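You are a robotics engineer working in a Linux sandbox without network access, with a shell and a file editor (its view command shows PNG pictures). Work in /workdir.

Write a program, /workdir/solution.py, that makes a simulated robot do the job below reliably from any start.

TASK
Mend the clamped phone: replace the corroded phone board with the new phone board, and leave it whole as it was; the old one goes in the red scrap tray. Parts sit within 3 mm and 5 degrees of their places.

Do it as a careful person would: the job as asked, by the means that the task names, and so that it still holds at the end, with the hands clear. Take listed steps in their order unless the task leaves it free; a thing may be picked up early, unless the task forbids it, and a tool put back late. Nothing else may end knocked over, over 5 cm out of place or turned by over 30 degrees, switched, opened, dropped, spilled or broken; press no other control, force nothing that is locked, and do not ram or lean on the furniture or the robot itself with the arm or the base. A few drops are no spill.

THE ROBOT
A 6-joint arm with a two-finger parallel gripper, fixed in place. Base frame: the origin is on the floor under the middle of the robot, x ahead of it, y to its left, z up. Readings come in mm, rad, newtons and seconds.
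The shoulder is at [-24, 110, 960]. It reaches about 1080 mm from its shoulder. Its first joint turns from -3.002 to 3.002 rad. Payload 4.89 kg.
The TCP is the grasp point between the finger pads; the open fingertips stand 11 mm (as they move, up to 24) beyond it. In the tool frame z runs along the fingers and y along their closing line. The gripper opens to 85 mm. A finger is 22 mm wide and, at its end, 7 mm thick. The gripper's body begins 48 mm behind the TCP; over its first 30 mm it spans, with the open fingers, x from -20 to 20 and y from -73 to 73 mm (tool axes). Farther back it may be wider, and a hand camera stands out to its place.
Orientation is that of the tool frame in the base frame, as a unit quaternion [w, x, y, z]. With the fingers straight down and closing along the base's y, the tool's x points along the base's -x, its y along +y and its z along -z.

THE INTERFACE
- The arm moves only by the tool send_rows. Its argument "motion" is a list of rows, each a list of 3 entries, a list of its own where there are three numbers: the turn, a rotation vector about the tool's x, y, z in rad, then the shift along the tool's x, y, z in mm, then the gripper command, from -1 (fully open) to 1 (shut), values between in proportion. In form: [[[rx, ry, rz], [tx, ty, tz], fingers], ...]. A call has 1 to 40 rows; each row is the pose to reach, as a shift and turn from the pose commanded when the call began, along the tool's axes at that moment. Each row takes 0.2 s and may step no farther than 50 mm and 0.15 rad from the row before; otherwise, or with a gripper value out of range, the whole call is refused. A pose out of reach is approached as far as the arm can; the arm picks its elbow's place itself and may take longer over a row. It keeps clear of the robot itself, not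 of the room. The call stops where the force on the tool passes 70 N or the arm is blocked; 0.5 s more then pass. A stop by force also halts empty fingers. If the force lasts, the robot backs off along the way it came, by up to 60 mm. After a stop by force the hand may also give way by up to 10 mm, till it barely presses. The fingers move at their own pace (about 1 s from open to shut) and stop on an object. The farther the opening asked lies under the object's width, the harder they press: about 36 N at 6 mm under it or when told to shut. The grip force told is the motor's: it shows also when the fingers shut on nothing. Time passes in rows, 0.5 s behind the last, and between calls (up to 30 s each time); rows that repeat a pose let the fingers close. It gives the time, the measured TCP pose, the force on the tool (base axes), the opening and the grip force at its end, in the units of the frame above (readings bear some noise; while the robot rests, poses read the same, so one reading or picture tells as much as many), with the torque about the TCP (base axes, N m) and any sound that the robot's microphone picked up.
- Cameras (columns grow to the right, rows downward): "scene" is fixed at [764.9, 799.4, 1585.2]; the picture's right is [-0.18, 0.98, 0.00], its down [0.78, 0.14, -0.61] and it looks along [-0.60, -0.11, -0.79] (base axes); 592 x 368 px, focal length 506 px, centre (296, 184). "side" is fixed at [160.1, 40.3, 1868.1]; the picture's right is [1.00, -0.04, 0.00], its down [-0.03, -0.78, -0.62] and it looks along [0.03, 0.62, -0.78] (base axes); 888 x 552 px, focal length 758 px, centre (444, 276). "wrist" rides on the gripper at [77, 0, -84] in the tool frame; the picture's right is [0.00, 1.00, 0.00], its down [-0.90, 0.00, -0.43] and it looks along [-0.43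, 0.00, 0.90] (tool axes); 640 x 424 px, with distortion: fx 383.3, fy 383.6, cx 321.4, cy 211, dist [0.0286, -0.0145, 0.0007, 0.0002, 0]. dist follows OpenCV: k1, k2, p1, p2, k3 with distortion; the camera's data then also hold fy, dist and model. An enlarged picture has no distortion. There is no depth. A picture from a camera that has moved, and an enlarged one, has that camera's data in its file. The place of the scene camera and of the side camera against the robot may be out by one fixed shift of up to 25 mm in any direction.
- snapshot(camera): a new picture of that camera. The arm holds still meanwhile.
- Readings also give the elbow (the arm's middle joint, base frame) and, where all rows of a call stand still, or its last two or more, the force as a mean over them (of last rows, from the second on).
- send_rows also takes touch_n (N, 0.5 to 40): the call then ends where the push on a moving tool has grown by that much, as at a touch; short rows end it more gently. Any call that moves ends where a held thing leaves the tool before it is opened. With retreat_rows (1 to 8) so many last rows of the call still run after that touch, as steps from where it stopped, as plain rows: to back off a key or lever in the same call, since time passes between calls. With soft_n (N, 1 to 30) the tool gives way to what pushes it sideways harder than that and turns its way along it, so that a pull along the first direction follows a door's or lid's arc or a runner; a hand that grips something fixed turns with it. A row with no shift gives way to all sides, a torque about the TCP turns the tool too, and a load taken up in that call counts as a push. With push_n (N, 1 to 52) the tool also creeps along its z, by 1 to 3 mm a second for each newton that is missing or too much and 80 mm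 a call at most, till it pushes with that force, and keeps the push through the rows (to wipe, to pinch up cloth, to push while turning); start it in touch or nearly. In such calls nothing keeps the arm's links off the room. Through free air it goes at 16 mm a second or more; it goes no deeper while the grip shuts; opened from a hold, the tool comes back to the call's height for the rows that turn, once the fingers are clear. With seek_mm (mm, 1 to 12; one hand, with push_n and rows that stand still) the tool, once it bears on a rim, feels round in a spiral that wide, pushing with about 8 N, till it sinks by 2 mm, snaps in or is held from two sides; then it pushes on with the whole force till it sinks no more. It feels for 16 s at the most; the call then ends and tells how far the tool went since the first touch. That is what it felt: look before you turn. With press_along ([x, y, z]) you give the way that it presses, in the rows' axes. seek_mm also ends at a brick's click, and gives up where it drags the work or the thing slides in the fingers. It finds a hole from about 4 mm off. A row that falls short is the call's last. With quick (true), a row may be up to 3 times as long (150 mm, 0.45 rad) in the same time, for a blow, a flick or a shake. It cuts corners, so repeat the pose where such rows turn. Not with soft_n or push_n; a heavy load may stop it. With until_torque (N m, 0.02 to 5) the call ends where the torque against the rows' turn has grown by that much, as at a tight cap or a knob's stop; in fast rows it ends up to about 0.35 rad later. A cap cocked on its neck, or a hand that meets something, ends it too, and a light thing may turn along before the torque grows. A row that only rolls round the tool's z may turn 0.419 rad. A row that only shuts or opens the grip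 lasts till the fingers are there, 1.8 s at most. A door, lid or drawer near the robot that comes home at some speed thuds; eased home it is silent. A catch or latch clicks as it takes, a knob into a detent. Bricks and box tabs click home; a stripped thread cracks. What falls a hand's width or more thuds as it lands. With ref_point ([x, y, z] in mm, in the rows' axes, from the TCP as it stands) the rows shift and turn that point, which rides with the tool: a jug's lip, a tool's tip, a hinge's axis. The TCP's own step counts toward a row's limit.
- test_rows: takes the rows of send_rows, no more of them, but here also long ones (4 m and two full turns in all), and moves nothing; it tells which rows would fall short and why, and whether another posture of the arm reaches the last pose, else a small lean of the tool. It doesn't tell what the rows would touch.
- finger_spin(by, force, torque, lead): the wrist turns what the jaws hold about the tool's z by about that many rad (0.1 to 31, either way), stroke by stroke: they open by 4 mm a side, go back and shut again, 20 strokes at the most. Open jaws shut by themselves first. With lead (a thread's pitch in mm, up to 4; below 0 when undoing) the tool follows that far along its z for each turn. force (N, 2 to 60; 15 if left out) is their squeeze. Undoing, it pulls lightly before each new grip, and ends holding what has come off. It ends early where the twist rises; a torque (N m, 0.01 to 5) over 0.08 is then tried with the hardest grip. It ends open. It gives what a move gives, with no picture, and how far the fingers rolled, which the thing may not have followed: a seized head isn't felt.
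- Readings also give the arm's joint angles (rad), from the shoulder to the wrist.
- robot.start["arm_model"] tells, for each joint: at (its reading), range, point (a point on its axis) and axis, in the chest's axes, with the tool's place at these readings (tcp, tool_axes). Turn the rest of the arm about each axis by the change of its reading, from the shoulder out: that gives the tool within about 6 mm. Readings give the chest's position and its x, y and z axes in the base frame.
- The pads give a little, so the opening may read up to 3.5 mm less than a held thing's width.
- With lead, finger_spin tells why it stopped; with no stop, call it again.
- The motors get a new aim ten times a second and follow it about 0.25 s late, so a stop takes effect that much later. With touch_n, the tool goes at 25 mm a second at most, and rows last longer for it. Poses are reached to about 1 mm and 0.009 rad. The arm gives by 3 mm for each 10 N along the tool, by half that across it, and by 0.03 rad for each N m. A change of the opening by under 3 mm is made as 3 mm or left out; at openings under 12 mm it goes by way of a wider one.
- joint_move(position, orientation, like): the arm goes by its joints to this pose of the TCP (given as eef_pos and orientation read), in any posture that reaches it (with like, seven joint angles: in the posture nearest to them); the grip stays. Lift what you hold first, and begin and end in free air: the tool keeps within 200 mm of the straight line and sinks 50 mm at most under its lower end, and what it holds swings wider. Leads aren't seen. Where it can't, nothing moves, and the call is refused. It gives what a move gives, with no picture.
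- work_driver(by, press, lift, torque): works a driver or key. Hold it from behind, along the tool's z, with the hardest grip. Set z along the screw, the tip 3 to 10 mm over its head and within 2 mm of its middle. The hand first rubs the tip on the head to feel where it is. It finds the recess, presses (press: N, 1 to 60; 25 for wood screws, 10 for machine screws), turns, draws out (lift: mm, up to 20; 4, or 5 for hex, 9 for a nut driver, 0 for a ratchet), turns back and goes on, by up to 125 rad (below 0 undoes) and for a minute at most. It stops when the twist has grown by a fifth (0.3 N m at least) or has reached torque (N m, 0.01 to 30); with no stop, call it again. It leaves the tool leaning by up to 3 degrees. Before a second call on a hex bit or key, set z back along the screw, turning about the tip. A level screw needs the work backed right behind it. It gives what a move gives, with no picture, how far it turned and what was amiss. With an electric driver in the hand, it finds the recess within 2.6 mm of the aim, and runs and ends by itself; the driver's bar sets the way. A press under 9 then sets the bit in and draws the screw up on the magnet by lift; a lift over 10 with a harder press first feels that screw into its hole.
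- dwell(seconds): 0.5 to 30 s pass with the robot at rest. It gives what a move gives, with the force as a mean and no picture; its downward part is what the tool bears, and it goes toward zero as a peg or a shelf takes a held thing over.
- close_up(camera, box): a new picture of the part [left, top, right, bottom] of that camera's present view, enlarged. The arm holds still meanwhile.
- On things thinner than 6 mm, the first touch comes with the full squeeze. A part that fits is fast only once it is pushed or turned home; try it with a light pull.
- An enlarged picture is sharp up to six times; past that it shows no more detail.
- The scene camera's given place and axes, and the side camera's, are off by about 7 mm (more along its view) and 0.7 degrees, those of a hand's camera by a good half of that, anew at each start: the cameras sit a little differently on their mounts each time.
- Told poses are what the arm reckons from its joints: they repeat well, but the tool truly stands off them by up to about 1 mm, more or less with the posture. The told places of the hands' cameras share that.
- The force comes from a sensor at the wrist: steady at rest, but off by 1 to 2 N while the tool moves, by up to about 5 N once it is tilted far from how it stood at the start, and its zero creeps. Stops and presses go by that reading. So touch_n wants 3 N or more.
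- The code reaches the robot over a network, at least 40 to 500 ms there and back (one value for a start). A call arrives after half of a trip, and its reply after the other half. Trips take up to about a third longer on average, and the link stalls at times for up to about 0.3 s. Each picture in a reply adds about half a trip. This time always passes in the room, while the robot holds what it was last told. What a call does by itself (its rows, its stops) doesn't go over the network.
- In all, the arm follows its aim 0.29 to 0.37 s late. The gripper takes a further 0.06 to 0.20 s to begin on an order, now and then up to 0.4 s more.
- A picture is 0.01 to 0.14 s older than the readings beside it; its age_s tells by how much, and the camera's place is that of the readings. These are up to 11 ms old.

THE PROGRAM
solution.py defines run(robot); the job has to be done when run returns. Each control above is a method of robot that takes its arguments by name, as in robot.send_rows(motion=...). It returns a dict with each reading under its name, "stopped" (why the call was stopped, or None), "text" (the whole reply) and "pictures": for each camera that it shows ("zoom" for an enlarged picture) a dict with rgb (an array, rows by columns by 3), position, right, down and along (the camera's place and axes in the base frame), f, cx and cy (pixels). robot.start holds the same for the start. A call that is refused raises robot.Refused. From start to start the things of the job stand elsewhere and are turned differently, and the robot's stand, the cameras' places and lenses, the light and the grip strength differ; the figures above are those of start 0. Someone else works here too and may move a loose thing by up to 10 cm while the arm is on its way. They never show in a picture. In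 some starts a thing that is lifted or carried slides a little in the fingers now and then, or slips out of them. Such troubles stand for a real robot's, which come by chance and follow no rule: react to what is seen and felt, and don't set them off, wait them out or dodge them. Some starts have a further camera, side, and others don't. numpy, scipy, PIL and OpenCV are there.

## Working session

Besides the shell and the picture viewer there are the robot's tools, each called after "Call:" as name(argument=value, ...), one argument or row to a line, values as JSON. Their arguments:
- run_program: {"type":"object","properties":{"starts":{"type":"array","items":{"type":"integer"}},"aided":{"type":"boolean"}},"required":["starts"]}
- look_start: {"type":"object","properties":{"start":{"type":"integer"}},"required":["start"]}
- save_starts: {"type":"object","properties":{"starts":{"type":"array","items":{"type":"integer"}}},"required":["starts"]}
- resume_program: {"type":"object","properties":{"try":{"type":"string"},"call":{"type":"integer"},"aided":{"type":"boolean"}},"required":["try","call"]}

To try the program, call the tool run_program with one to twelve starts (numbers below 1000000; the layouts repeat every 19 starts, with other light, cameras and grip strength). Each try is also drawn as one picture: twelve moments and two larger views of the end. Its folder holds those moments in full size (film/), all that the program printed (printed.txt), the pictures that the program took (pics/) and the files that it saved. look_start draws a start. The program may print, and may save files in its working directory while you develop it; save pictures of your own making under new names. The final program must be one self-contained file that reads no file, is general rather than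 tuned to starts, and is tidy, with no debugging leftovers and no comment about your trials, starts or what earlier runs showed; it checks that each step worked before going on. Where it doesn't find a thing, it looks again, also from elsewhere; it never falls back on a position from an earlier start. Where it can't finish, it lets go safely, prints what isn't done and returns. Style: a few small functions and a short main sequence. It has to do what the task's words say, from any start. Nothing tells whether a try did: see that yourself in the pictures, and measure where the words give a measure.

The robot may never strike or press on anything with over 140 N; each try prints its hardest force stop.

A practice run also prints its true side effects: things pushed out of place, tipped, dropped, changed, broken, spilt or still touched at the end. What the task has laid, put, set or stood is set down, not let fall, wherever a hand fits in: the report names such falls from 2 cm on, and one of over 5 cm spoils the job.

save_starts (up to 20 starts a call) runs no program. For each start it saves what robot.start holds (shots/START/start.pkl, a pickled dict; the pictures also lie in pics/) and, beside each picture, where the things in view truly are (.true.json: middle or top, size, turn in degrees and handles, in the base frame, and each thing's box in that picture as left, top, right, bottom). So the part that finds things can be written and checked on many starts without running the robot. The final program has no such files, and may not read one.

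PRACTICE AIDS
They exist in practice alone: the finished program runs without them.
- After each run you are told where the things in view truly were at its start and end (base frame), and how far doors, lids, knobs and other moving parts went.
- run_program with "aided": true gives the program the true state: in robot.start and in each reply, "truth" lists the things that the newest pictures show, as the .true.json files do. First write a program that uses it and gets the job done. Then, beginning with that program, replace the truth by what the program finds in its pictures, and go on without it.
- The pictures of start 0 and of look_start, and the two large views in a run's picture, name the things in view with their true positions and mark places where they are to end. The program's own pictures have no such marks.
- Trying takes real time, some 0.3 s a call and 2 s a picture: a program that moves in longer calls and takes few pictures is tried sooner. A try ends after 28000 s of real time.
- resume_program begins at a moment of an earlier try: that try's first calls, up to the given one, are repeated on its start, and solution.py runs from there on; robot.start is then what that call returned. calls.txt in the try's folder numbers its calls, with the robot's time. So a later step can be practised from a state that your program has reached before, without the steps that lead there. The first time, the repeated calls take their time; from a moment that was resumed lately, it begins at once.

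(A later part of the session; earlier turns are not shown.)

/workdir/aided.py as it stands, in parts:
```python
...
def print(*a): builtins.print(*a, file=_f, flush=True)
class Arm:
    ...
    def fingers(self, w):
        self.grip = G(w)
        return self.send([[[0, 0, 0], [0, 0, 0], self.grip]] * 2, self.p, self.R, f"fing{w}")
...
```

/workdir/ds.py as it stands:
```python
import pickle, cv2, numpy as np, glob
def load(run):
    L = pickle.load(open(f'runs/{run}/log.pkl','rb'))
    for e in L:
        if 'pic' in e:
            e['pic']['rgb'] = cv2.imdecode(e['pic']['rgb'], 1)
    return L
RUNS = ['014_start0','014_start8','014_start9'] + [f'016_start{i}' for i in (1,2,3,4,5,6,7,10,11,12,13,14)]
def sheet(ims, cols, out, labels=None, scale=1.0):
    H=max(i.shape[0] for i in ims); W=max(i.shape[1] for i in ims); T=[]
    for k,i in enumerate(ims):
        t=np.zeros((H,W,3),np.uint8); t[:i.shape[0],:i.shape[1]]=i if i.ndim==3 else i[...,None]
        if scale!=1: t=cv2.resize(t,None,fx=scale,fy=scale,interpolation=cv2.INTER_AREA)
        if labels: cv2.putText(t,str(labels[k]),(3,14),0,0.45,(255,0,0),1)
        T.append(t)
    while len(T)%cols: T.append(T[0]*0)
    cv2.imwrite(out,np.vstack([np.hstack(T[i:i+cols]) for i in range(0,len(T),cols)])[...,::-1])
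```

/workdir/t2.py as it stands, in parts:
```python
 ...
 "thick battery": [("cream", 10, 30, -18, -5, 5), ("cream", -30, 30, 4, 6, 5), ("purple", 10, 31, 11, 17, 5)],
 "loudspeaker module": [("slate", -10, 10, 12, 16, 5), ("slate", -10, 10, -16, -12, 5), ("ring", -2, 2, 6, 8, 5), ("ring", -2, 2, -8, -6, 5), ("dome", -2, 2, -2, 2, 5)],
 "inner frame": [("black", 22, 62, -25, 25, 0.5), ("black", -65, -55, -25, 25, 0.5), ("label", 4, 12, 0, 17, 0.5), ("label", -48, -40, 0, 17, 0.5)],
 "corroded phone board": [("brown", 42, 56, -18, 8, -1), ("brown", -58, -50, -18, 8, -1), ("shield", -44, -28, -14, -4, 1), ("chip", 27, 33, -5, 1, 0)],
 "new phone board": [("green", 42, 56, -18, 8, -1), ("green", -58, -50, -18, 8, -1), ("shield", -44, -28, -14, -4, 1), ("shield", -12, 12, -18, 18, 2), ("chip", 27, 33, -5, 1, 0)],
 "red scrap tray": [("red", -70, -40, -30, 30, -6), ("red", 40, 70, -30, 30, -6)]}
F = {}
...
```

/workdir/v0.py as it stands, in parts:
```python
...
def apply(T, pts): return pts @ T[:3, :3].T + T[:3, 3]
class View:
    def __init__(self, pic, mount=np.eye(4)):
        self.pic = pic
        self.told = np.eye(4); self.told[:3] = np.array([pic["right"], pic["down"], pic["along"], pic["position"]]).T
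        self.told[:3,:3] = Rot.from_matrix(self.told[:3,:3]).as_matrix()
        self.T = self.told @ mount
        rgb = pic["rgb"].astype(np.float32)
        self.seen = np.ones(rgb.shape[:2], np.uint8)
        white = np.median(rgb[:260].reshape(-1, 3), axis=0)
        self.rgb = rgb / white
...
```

View /workdir/view/a.png

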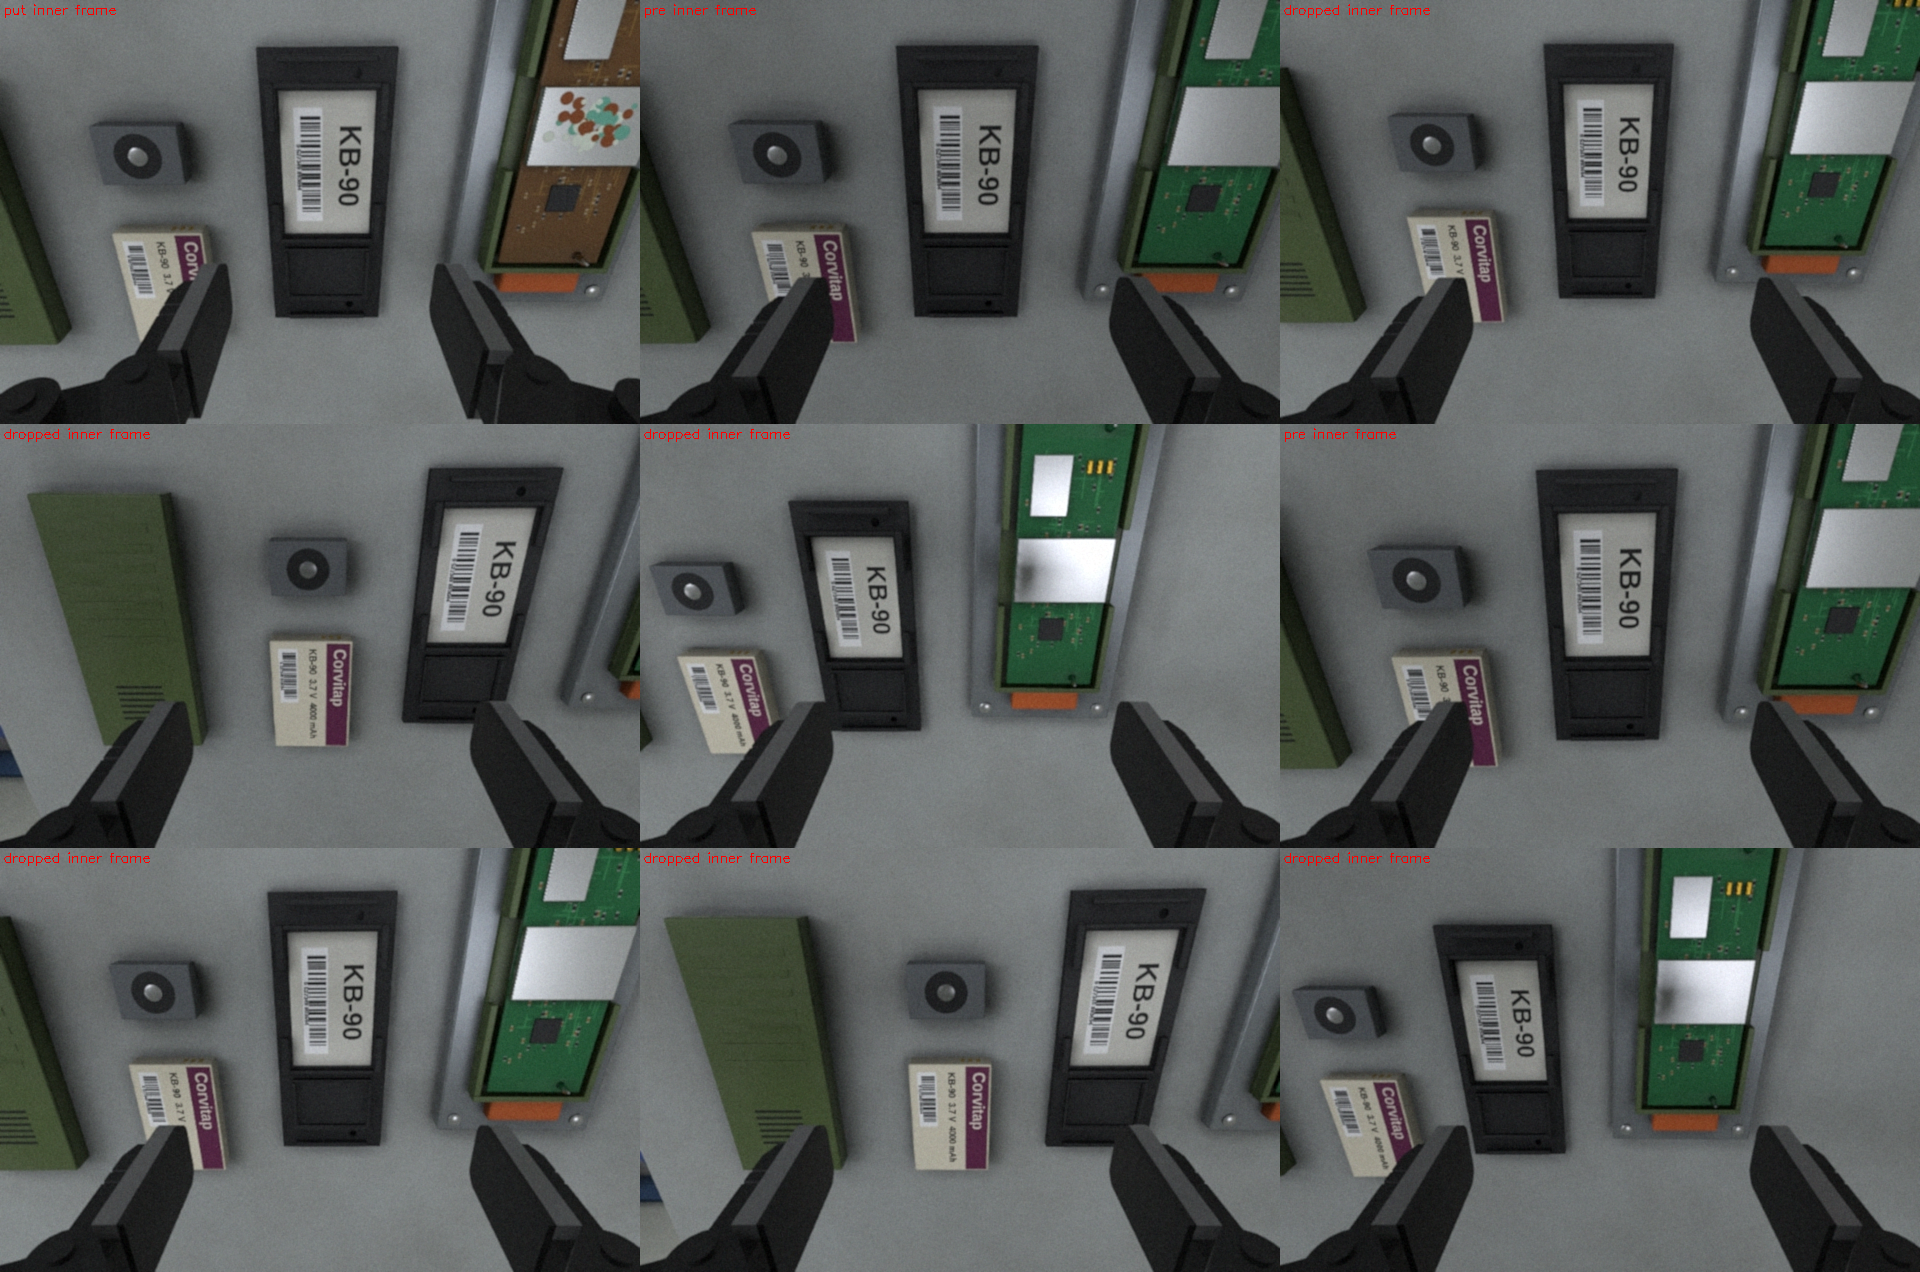

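```bash
cd /workdir && cat > p1_vision.py <<'EOF'
"""Replace the corroded board of the clamped phone with the new one.

The phone is opened layer by layer, the old board goes into the scrap tray, and the new board and
the layers go back in. Every thing is located by fitting its shape and colours to pictures.
Lengths are in mm. A pose is a 4 x 4 matrix; a thing's origin is the middle of its underside, with
x along its length and z up.
"""
import cv2
import numpy as np
from scipy.spatial.transform import Rotation


# ---------------------------------------------------------------- poses

def step(x=0, y=0, z=0, turn=(0, 0, 0)):
    """The pose that lies a shift and a rotation vector away from the origin."""
    pose = np.eye(4)
    pose[:3, :3], pose[:3, 3] = Rotation.from_rotvec(turn).as_matrix(), (x, y, z)
    return pose


def level(xy, z, yaw):
    return step(xy[0], xy[1], z, (0, 0, yaw))


def between(start, end):
    """Shift and rotation vector from one pose to another, in the axes of the first."""
    change = np.linalg.inv(start) @ end
    return change[:3, 3], Rotation.from_matrix(change[:3, :3]).as_rotvec()


def place(pose, points):
    return points @ pose[:3, :3].T + pose[:3, 3]


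def yaw_of(pose):
    return np.arctan2(pose[1, 0], pose[0, 0])


def tilt_of(pose):
    return np.arccos(min(abs(pose[2, 2]), 1.0))


# ---------------------------------------------------------------- the things of the job

# log(red / green), log(blue / green) and the range of log brightness, all against the bench top.
COLOURS = {
    "olive": (-0.12, -0.34, -1.6, 0.3), "green": (-0.74, -0.42, -1.5, 0.2), "brown": (0.28, -0.37, -1.4, 0.2),
    "red": (0.74, -0.06, -1.6, 0.2), "purple": (0.60, 0.38, -1.4, 0.1), "cream": (0.04, -0.10, -0.4, 0.9),
    "white": (0.02, -0.03, -0.1, 0.9), "slate": (-0.02, 0.04, -1.1, -0.3), "black": (0.0, 0.01, -3.0, -0.85),
    "metal": (0.0, -0.01, -0.7, 0.9), "bench": (0.0, 0.0, -0.6, 0.35)}


def oblong(x0, x1, y0, y1, gap=2.0):
    """Points all round a rectangle, anticlockwise."""
    corners = np.array([(x0, y0), (x1, y0), (x1, y1), (x0, y1), (x0, y0)], float)
    return np.vstack([np.linspace(a, b, int(np.abs(b - a).max() / gap) + 1, endpoint=False)
                      for a, b in zip(corners, corners[1:])])


def circle(radius):
    angles = np.linspace(0, 2 * np.pi, 32, endpoint=False)
    return radius * np.c_[np.cos(angles), np.sin(angles)]


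class Thing:
    """A box of one colour with marks on its top.

    A mark is a colour (None: any but the box's own) and an outline. seat is the thing's place in the
    phone (along it, and above the bench), tips how far above its underside the fingertips take it.
    """

    def __init__(self, name, size, colour, marks=(), seat=None, tips=None, catch=True):
        self.name, self.size, self.colour, self.marks = name, np.array(size, float), colour, marks
        self.seat, self.tips, self.catch = seat, tips, catch
        self.length, self.width, self.height = size
        x, y = self.size[:2] / 2
        gap = np.sqrt(x * y) / 8
        grid = np.array([(a, b) for a in np.linspace(2 - x, x - 2, int(2 * x / gap))
                         for b in np.linspace(2 - y, y - 2, int(2 * y / gap))])
        self.patches = []                   # points, colour, whether it should show there, weight
        for shade, outline in marks[::-1]:
            depth = np.array([cv2.pointPolygonTest(np.float32(outline), tuple(p), True) for p in grid])
            self.add_patch(grid[depth > 1], shade or colour, bool(shade), 0.7 if shade else 0.3)
            grid = grid[depth < -1]
        self.add_patch(grid, colour, True, 1.0)
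        self.add_patch(oblong(-x - 3, x + 3, -y - 3, y + 3, 2 * gap), colour, False, 1.0, (0, self.height))

    def add_patch(self, points, colour, shows, weight, heights=None):
        points = points[np.random.default_rng(0).permutation(len(points))[:70]]
        layers = [np.c_[points, np.full(len(points), z)] for z in heights or (self.height,)]
        self.patches.insert(0, (np.array(layers), colour, shows, weight))

    def borders(self, eye):
        """Sharp colour borders seen from a point: points, their directions, a point inside, its colour."""
        half, middle = self.size / 2, np.array([0, 0, self.height / 2])
        for along in range(3):
            across = [(along + 1) % 3, (along + 2) % 3]
            for signs in np.array([(1, 1), (1, -1), (-1, 1), (-1, -1)]):
                if np.sum(signs * (eye - middle)[across] > half[across]) == 1 and half[along] > 3:
                    points = np.zeros((int(half[along]), 3))
                    points[:, along] = np.linspace(1.5 - half[along], half[along] - 1.5, len(points))
                    points[:, across] = signs * half[across]
                    yield points + middle, np.eye(3)[along], middle, self.colour
        for shade, outline in self.marks:
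            if shade in ("purple", "black"):
                points = np.c_[outline, np.full(len(outline), self.height)]
                yield points, (np.roll(points, 1, 0) - np.roll(points, -1, 0)) / 4, points.mean(0), shade


BOARD_MARKS = [(None, oblong(-15, 15, -22, 22)), (None, oblong(-48, -24, -17, -1)), (None, oblong(24, 36, -8, 4))]
COVER = Thing("cover", (135, 56, 12.3), "olive", [(None, oblong(27, 50, -12, 12))], (0, 25), 2)
SPEAKER = Thing("loudspeaker", (26, 36, 10), "slate", [("black", circle(10)), ("metal", circle(4))], (38, 25), 3)
BATTERY = Thing("battery", (68, 42, 10), "cream", [("purple", oblong(-33, 33, 8, 20)), (None, oblong(-30, 4, -17, -7))],
                (-18, 25), 1.5)
FRAME = Thing("inner frame", (135, 56, 4.3), "black", [("white", oblong(-51, 15, -20, 20))], (0, 20.3), -4)
OLD_BOARD = Thing("corroded board", (124, 44, 1), "brown", BOARD_MARKS, (0, 18), -3.5, catch=False)
NEW_BOARD = Thing("new board", (124, 44, 1), "green", BOARD_MARKS, (0, 18), -3.5, catch=False)
TRAY = Thing("scrap tray", (160, 84, 20), "red")


# ---------------------------------------------------------------- seeing

def likeness(rgb, colour):
    """How well white-balanced pixels match a colour, from 0 to 1."""
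    log = np.log(rgb + 0.05)
    red, blue, darkest, lightest = COLOURS[colour]
    a, b, bright = log[..., 0] - log[..., 1] - red, log[..., 2] - log[..., 1] - blue, log.mean(-1)
    strength, hue = np.hypot(red, blue), np.arctan2(blue, red)
    miss = ((a * np.cos(hue) + b * np.sin(hue)) / (0.025 + 0.3 * strength + 0.02 * bright ** 2)) ** 2
    miss += ((b * np.cos(hue) - a * np.sin(hue)) / (0.035 + 0.08 * strength + 0.02 * bright ** 2)) ** 2
    miss += ((bright - np.clip(bright, darkest, lightest)) / 0.13) ** 2
    return np.exp(-miss / 2).astype(np.float32)


class View:
    """A picture and its camera. mount corrects the camera's told pose; hidden are solids before it."""

    def __init__(self, picture, mount=np.eye(4), hidden=()):
        self.lens = picture
        axes = Rotation.from_matrix(np.c_[picture["right"], picture["down"], picture["along"]])
        self.camera = step(*picture["position"], axes.as_rotvec()) @ mount
        rgb = picture["rgb"].astype(np.float32)
        self.clear = np.pad(np.ones(np.subtract(rgb.shape[:2], 4), np.uint8), 2)
        for corners in hidden:
            cv2.fillConvexPoly(self.clear, cv2.convexHull(np.int32(self.project(corners))), 0)
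        grey = rgb[(self.clear > 0) & (np.ptp(rgb, axis=2) < 0.2 * rgb.max(2)) & (rgb.min(2) > 50)]
        self.rgb = rgb / (np.median(grey, axis=0) if len(grey) else 128)
        self.smooth = cv2.GaussianBlur(self.rgb, (0, 0), 0.8)
        self.maps = {}

    def like(self, colour):
        if colour not in self.maps:
            self.maps[colour] = likeness(self.smooth, colour)
        return self.maps[colour]

    def project(self, points, camera=None):
        camera, lens = self.camera if camera is None else camera, self.lens
        local = (points - camera[:3, 3]) @ camera[:3, :3]
        depth = np.maximum(local[..., 2], 1)
        x, y = np.clip(local[..., 0] / depth, -1.5, 1.5), np.clip(local[..., 1] / depth, -1.5, 1.5)
        k1, k2, p1, p2 = lens.get("dist", np.zeros(4))[:4]
        r2 = x * x + y * y
        scale = 1 + (k1 + k2 * r2) * r2 + 2 * (p1 * y + p2 * x)
        return np.stack([lens["cx"] + lens["f"] * (x * scale + p2 * r2),
                         lens["cy"] + lens.get("fy", lens["f"]) * (y * scale + p1 * r2)], -1) - 0.5

    def on_plane(self, columns, rows, z):
        """Roughly where the rays through these pixels come down to a height."""
        lens = self.lens
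        rays = np.c_[columns - lens["cx"], rows - lens["cy"], np.full(len(rows), lens["f"])] @ self.camera[:3, :3].T
        return self.camera[:3, 3] + rays * ((z - self.camera[2, 3]) / np.minimum(rays[:, 2], -1))[:, None]

    def index(self, pixels):
        rows, columns = self.clear.shape
        return (np.clip(pixels[..., 1] + 0.5, 0, rows - 1).astype(int),
                np.clip(pixels[..., 0] + 0.5, 0, columns - 1).astype(int))


def rate(views, thing, poses):
    """How well the thing at each of these poses would explain the views, from 0 to 1."""
    score = np.ones(len(poses))
    for layers, colour, shows, weight in thing.patches:
        points = layers[:, None] @ poses[:, :3, :3].transpose(0, 2, 1) + poses[:, None, :3, 3]
        agree, seen = 0.5, 1.0
        for view in views:
            at = view.index(view.project(points))
            like, clear = view.like(colour)[at].min(0), view.clear[at].min(0)
            agree, seen = agree + ((like if shows else 1 - like) * clear).sum(1), seen + clear.sum(1)
        score *= 1 - weight + weight * agree / seen
        if weight == 1:
            score *= np.minimum(seen / layers.shape[1], 1) ** 0.3
    return score


def search(views, thing, heights, tilted=False):
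    """The best of many poses, sown on patches of the thing's colour and then improved by trial."""
    rng = np.random.default_rng(0)
    sown = []
    for layers, colour, shows, _ in thing.patches:
        for view in views:
            rows, columns = np.nonzero(view.like(colour) * view.clear > 0.5)
            if shows and colour not in ("slate", "metal", "white") and len(rows):
                pick, z = rng.integers(len(rows), size=2000), rng.choice(heights, 2000)
                turns = rng.uniform(-1, 1, (2000, 3)) * (np.pi, 0.5 * tilted, 0.5 * tilted)
                offsets = Rotation.from_euler("ZYX", turns).apply(rng.choice(layers[0], 2000))
                sown.append(np.c_[view.on_plane(columns[pick], rows[pick], z + offsets[:, 2]) - offsets, turns])
    if not sown:
        return None

    def poses(trials):
        result = np.tile(np.eye(4), (len(trials), 1, 1))
        result[:, :3, :3], result[:, :3, 3] = Rotation.from_euler("ZYX", trials[:, 3:]).as_matrix(), trials[:, :3]
        return result

    trials, spread = np.vstack(sown), np.array([1, 1, tilted, 0.02, 0.025 * tilted, 0.03 * tilted])
    trials = trials[np.argsort(-rate(views, thing, poses(trials)))]
    for keep, size in ((120, 7), (80, 6), (50, 4), (30, 3), (20, 3), (12, 2), (8, 1.5), (6, 1), (4, 0.7)):
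        brood = trials[:keep, None] + rng.normal(size=(keep, 1600 // keep, 6)) * spread * size
        brood[:, 0], brood[:, 1] = trials[:keep], trials[:keep] + (0, 0, 0, np.pi, 0, 0)
        brood[:, 1, 4:] *= -1
        scores = rate(views, thing, poses(brood.reshape(-1, 6))).reshape(keep, -1)
        trials = brood[np.arange(keep), scores.argmax(1)][np.argsort(-scores.max(1))]
    return poses(trials[:1])[0]


def match_borders(view, thing, pose, reach):
    """For points on the thing's borders: where the picture shows them, and the border's normal there."""
    offsets, found = np.arange(-reach - 4, reach + 4.1, 0.5), []
    for points, way, inside, colour in thing.borders(place(np.linalg.inv(pose), view.camera[:3, 3])):
        pixels = view.project(place(pose, points))
        along = view.project(place(pose, points + way)) - pixels
        along /= np.linalg.norm(along, axis=1, keepdims=True) + 1e-9
        normal = along[:, ::-1] * (1, -1)
        normal *= np.sign(((pixels - view.project(place(pose, inside))) * normal).sum(1, keepdims=True))
        lines = pixels[:, None] + offsets[:, None] * normal[:, None]
        profile = np.mean([cv2.remap(view.rgb, np.float32(lines + side * along[:, None]), None, cv2.INTER_LINEAR)
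                           for side in (-1.5, 0, 1.5)], axis=0)
        like, slope = likeness(profile, colour), np.linalg.norm(profile[:, 9:-5] - profile[:, 5:-9], axis=2)
        before, here, after = slope[:, :-2], slope[:, 1:-1], slope[:, 2:]
        merit = here * (here >= before) * (here > after) * like[:, 2:-14] * (1 - 0.9 * like[:, 14:-2])
        merit *= np.exp(-0.5 * (offsets[8:-8] / reach) ** 2) * view.clear[view.index(lines[:, 8:-8])]
        best = np.arange(len(points)), merit.argmax(1)
        shift = offsets[8:-8][best[1]] + (before - after)[best] / (4 * np.minimum((before - 2 * here + after)[best], -1e-6))
        found.append(np.c_[points, pixels + np.clip(shift, -reach, reach)[:, None] * normal, normal][merit[best] > 0.02])
    return np.split(np.vstack(found), [3, 5], axis=1)


def refine(views, thing, pose, spread, mount_spread=(0,) * 6, reaches=(8, 5, 3, 2)):
    """Fit the thing's borders; spread tells how far each shift and turn is expected to be off.

    Returns the pose and, if mount_spread allows one, the correction of the camera's mount.
    """
    spread, cameras = np.r_[spread, mount_spread], [view.camera for view in views]
    free = np.eye(12)[spread > 0] * spread
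    x = np.zeros(len(free))

    def unpack(x):
        change = x @ free
        return pose @ step(*change[:3], change[3:6]), step(*change[6:9], change[9:])

    def misfit(x):
        at, mount = unpack(x)
        return np.concatenate([((view.project(place(at, points), camera @ mount) - pixels) * normals).sum(1)
                               for view, camera, (points, pixels, normals) in zip(views, cameras, matches)])

    for reach in reaches:
        matches = [match_borders(view, thing, unpack(x)[0], reach) for view in views]
        slopes = np.array([misfit(x + 1e-3 * unit) - misfit(x) for unit in np.eye(len(x))]) * 1e3
        for _ in range(5):
            miss = misfit(x)
            weighted = slopes * 0.5 / (1 + (4 * miss / reach) ** 2)
            x = x - np.linalg.solve(weighted @ slopes.T + np.eye(len(x)), weighted @ miss + x)
        for view, camera in zip(views, cameras):
            view.camera = camera @ unpack(x)[1]
    return unpack(x)


FLAT = (10, 10, 0, 0, 0, 0.2)
LOOSE = (10, 10, 10, 0.2, 0.2, 0.2)
IN_FINGERS = (5, 0.5, 5, 0.005, 0.1, 0.01)
MOUNT = (4, 4, 6, 0.007, 0.007, 0.007)


def tip_reach(opening):
    """How far the fingertips stand beyond the TCP; they swing on links."""
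    return np.sqrt(57.5 ** 2 - (opening / 2 - 5.5) ** 2) - 33


def finger_solids(tool, opening, margin):
    """Corners of two solids that enclose the fingers."""
    inner, tip = opening / 2 - margin, tip_reach(opening) + margin
    profile = [(inner, tip), (inner + 9 + 2 * margin, tip), (inner + 20 + 2 * margin, tip - 15), (inner, -25), (90, -40),
               (inner, -55)]
    return [place(tool, np.array([(x, side * y, z) for y, z in profile for x in (-11 - margin, 11 + margin)]))
            for side in (-1, 1)]
EOF
cat > t3.py <<'EOF'
from p1_vision import *
from ds import *
import pickle, time, sys
np.set_printoptions(precision=2, suppress=True, linewidth=220)
def tool_of(e):
    q = e["q"]; return step(*e["p"], Rotation.from_quat([q[1], q[2], q[3], q[0]]).as_rotvec())
def view_of(e, mount, margin=2): return View(e["pic"], mount, finger_solids(tool_of(e), e["w"], margin))
def draw(view, thing, pose, extra=True):
    im = np.clip(view.rgb * 140, 0, 255).astype(np.uint8); im[view.clear == 0, 2] = 120
    if pose is not None:
        for pts, *_ in thing.borders(place(np.linalg.inv(pose), view.camera[:3, 3])):
            for p in view.project(place(pose, pts)): cv2.circle(im, (int(round(p[0])), int(round(p[1]))), 0, (255, 255, 0), -1)
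        a, b = view.project(place(pose, np.array([[0, 0, thing.height], [20, 0, thing.height]])))
        cv2.arrowedLine(im, tuple(int(x) for x in a), tuple(int(x) for x in b), (0, 255, 255), 1)
    return im
NAMES = {"ribbed phone cover": COVER, "loudspeaker module": SPEAKER, "thick battery": BATTERY, "inner frame": FRAME, "corroded phone board": OLD_BOARD, "new phone board": NEW_BOARD, "red scrap tray": TRAY}
RUNS += [f"017_start{i}" for i in (15, 16, 17, 18)]
if __name__ == "__main__":
    CAL = {}; ims = []
    for r in RUNS:
        L = load(r); t0 = time.time()
        c = [t for t in L[2]["truth"] if "cover" in t["name"]][0]
        z = [e for e in L if e["tag"] == "topz"][0]["z"]
        hv = view_of(L[1], np.eye(4), 5); P0 = search([hv], COVER, [775]); s0 = rate([hv], COVER, P0[None])
        views = [view_of(e, np.eye(4), 5) for e in L if e["tag"] == "cal"] + [view_of(L[2], np.eye(4), 5)]
        P = search(views[:1], COVER, [775]); P[2, 3] = z - 12.3
        P, mount = refine(views, COVER, P, FLAT, MOUNT, (24, 16, 8, 4, 2, 2))
        CAL[r] = (mount, P)
        print(r, "high", P0[:2, 3] - c["centre"][:2], round(np.degrees(yaw_of(P0))), s0, "cal", P[:2, 3] - c["centre"][:2], round(np.degrees(yaw_of(P)), 2), mount[:3, 3], np.degrees(Rotation.from_matrix(mount[:3, :3]).as_rotvec()), np.array([rate([v], COVER, P[None])[0] for v in views]), round(time.time() - t0, 1))
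        ims.append(draw(views[1 + len(ims) % 3], COVER, P))
    pickle.dump(CAL, open("cal2.pkl", "wb"))
    sheet(ims[:9], 3, "view/a.png")
EOF
python t3.py
```

```text
014_start0 high [ 0.21 -0.61] 46 [0.52] cal [-0.15  1.14] 44.91 [-0.17  6.37  4.97] [0.49 0.02 0.09] [0.7  0.49 0.68 0.58 0.66 0.65] 1.5
014_start8 high [-5.26  0.17] 45 [0.65] cal [-1.55 -0.28] 44.86 [-0.76  3.28  7.4 ] [ 0.14 -0.16  0.38] [0.72 0.51 0.67 0.55 0.68 0.66] 1.1
014_start9 high [ -6.89 -13.03] 45 [0.65] cal [ 1.   -0.24] 44.91 [1.44 6.95 0.15] [-0.05 -0.04 -0.07] [0.7  0.53 0.71 0.61 0.67 0.63] 1.0
016_start1 high [-3.08 -2.38] 47 [0.6] cal [ 0.04 -0.04] 44.94 [-0.32  3.45 -3.77] [ 0.43 -0.25  0.45] [0.72 0.52 0.7  0.51 0.66 0.68] 1.2
016_start2 high [-1.02 -5.09] 46 [0.62] cal [-0.96  0.96] 44.99 [ 2.46  2.26 -9.74] [0.61 0.05 0.11] [0.69 0.48 0.68 0.46 0.63 0.66] 1.2
016_start3 high [-4.82 -4.88] 45 [0.58] cal [-1.03  1.03] 45.0 [-1.22  1.87 -3.89] [-0.02 -0.03 -0.16] [0.7  0.53 0.7  0.49 0.66 0.65] 1.2
016_start4 high [-0.77 -4.85] 46 [0.53] cal [-0.25 -0.7 ] 45.02 [-0.54  0.1  -3.  ] [ 0.1  -0.1  -0.04] [0.7  0.5  0.68 0.48 0.66 0.68] 1.4
016_start5 high [ 1.23 -3.86] 46 [0.59] cal [0.81 0.55] 44.96 [ 2.8   2.4  -6.32] [ 0.62 -0.21  0.5 ] [0.7  0.49 0.67 0.5  0.64 0.64] 1.4
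016_start6 high [-4.13 -8.93] 45 [0.63] cal [ 0.1  -0.88] 44.94 [-0.55  3.13 -1.45] [0.05 0.25 0.03] [0.7  0.49 0.64 0.48 0.63 0.66] 1.3
016_start7 high [ 28.91 -23.79] -117 [0.46] cal [-0.41  0.11] 44.91 [ 2.58  0.94 -8.97] [ 0.16 -0.06  0.03] [0.69 0.49 0.65 0.54 0.67 0.65] 1.4
016_start10 high [-1.4  -3.25] 47 [0.51] cal [ 1.18 -0.41] 45.12 [-4.35  1.85  4.06] [ 0.01  0.24 -0.11] [0.69 0.5  0.64 0.47 0.6  0.65] 1.5
016_start11 high [-1.64 -6.02] 46 [0.66] cal [ 0.03 -1.53] 44.84 [ 0.26 -0.28 -4.79] [0.11 0.14 0.54] [0.73 0.5  0.71 0.46 0.68 0.68] 1.5
016_start12 high [-6.04 -5.08] 45 [0.65] cal [-0.53 -0.63] 45.0 [-3.83  1.89  4.33] [-0.34  0.31  0.23] [0.69 0.48 0.67 0.54 0.66 0.65] 1.5
016_start13 high [-2.85 -1.23] 46 [0.6] cal [-1.    0.61] 44.96 [ 0.2  -1.83  2.92] [-0.31 -0.24  0.07] [0.69 0.45 0.65 0.47 0.63 0.67] 1.2
016_start14 high [-1.3  -3.73] 45 [0.63] cal [-0.69 -0.32] 44.78 [ 0.79  0.05 -8.52] [ 0.23 -0.18  0.11] [0.7  0.47 0.65 0.46 0.65 0.65] 1.4
017_start15 high [ 7.76 14.08] 45 [0.6] cal [-27.98 -27.45] -135.0 [-1.88 -1.4  13.54] [0.29 0.09 0.19] [0.58 0.41 0.55 0.4  0.59 0.58] 1.2
017_start16 high [-6.33  1.14] 46 [0.6] cal [1.01 0.33] 44.87 [-0.6  -0.53  6.62] [-0.   -0.46  0.49] [0.68 0.43 0.67 0.49 0.6  0.63] 1.5
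017_start17 high [-3.13  1.55] 45 [0.62] cal [ 0.69 -0.75] 44.98 [-2.26  2.3   2.02] [ 0.33 -0.38  0.08] [0.7  0.52 0.67 0.51 0.66 0.64] 1.4
017_start18 high [ 4.4  -2.67] -179 [0.57] cal [-0.62  1.11] -0.3 [-1.95 -2.04 -0.24] [0.56 0.33 0.53] [0.71 0.44 0.68 0.47 0.6  0.65] 1.1
```

View /workdir/view/a.png

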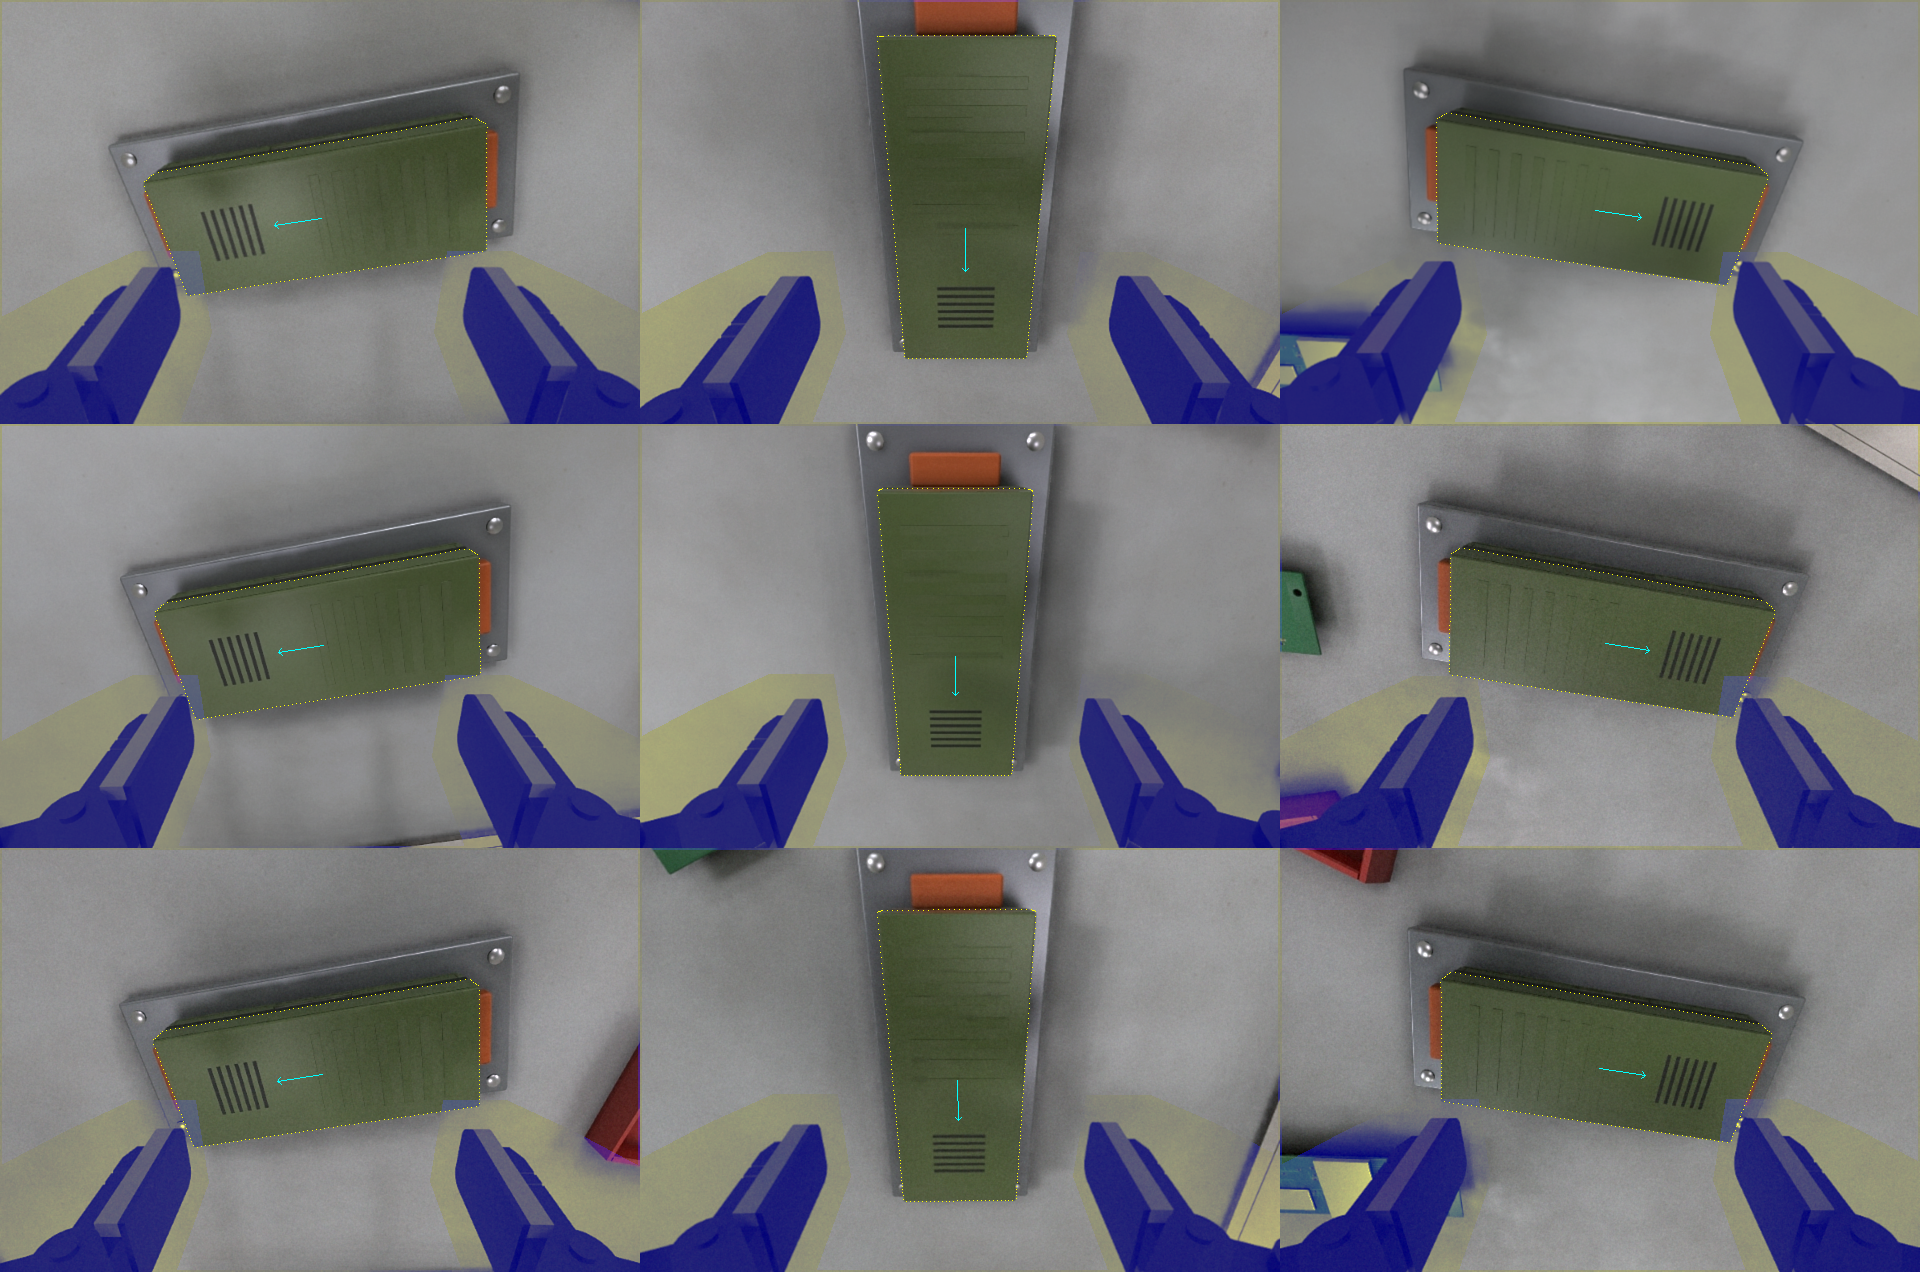

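```bash
cd /workdir && cat > t4.py <<'EOF'
from t3 import *
L = load("017_start15")
print([t for t in L[2]["truth"] if "cover" in t["name"]])
views = [view_of(e, np.eye(4), 5) for e in L if e["tag"] == "cal"] + [view_of(L[2], np.eye(4), 5)]
P = search(views[:1], COVER, [775]); print(P)
ims = [draw(v, COVER, P) for v in views[:3]]
P, mount = refine(views, COVER, P, FLAT, MOUNT, (24, 16, 8, 4, 2, 2)); print(P)
sheet(ims + [draw(v, COVER, P) for v in views[:3]], 3, "view/a.png")
EOF
python t4.py
```

```text
[{'name': 'ribbed phone cover', 'centre': [364.0, 736.0, 781.0], 'size': [135.0, 56.0, 13.0], 'yaw': 45.0, 'tilt': 0, 'foot_top_z': [775.0, 788.0]}]
[[ -0.71   0.71   0.   335.75]
 [ -0.71  -0.71  -0.   710.35]
 [ -0.     0.     1.   775.  ]
 [  0.     0.     0.     1.  ]]
[[ -0.71   0.71   0.   336.01]
 [ -0.71  -0.71   0.   708.55]
 [  0.     0.     1.   775.  ]
 [  0.     0.     0.     1.  ]]
```

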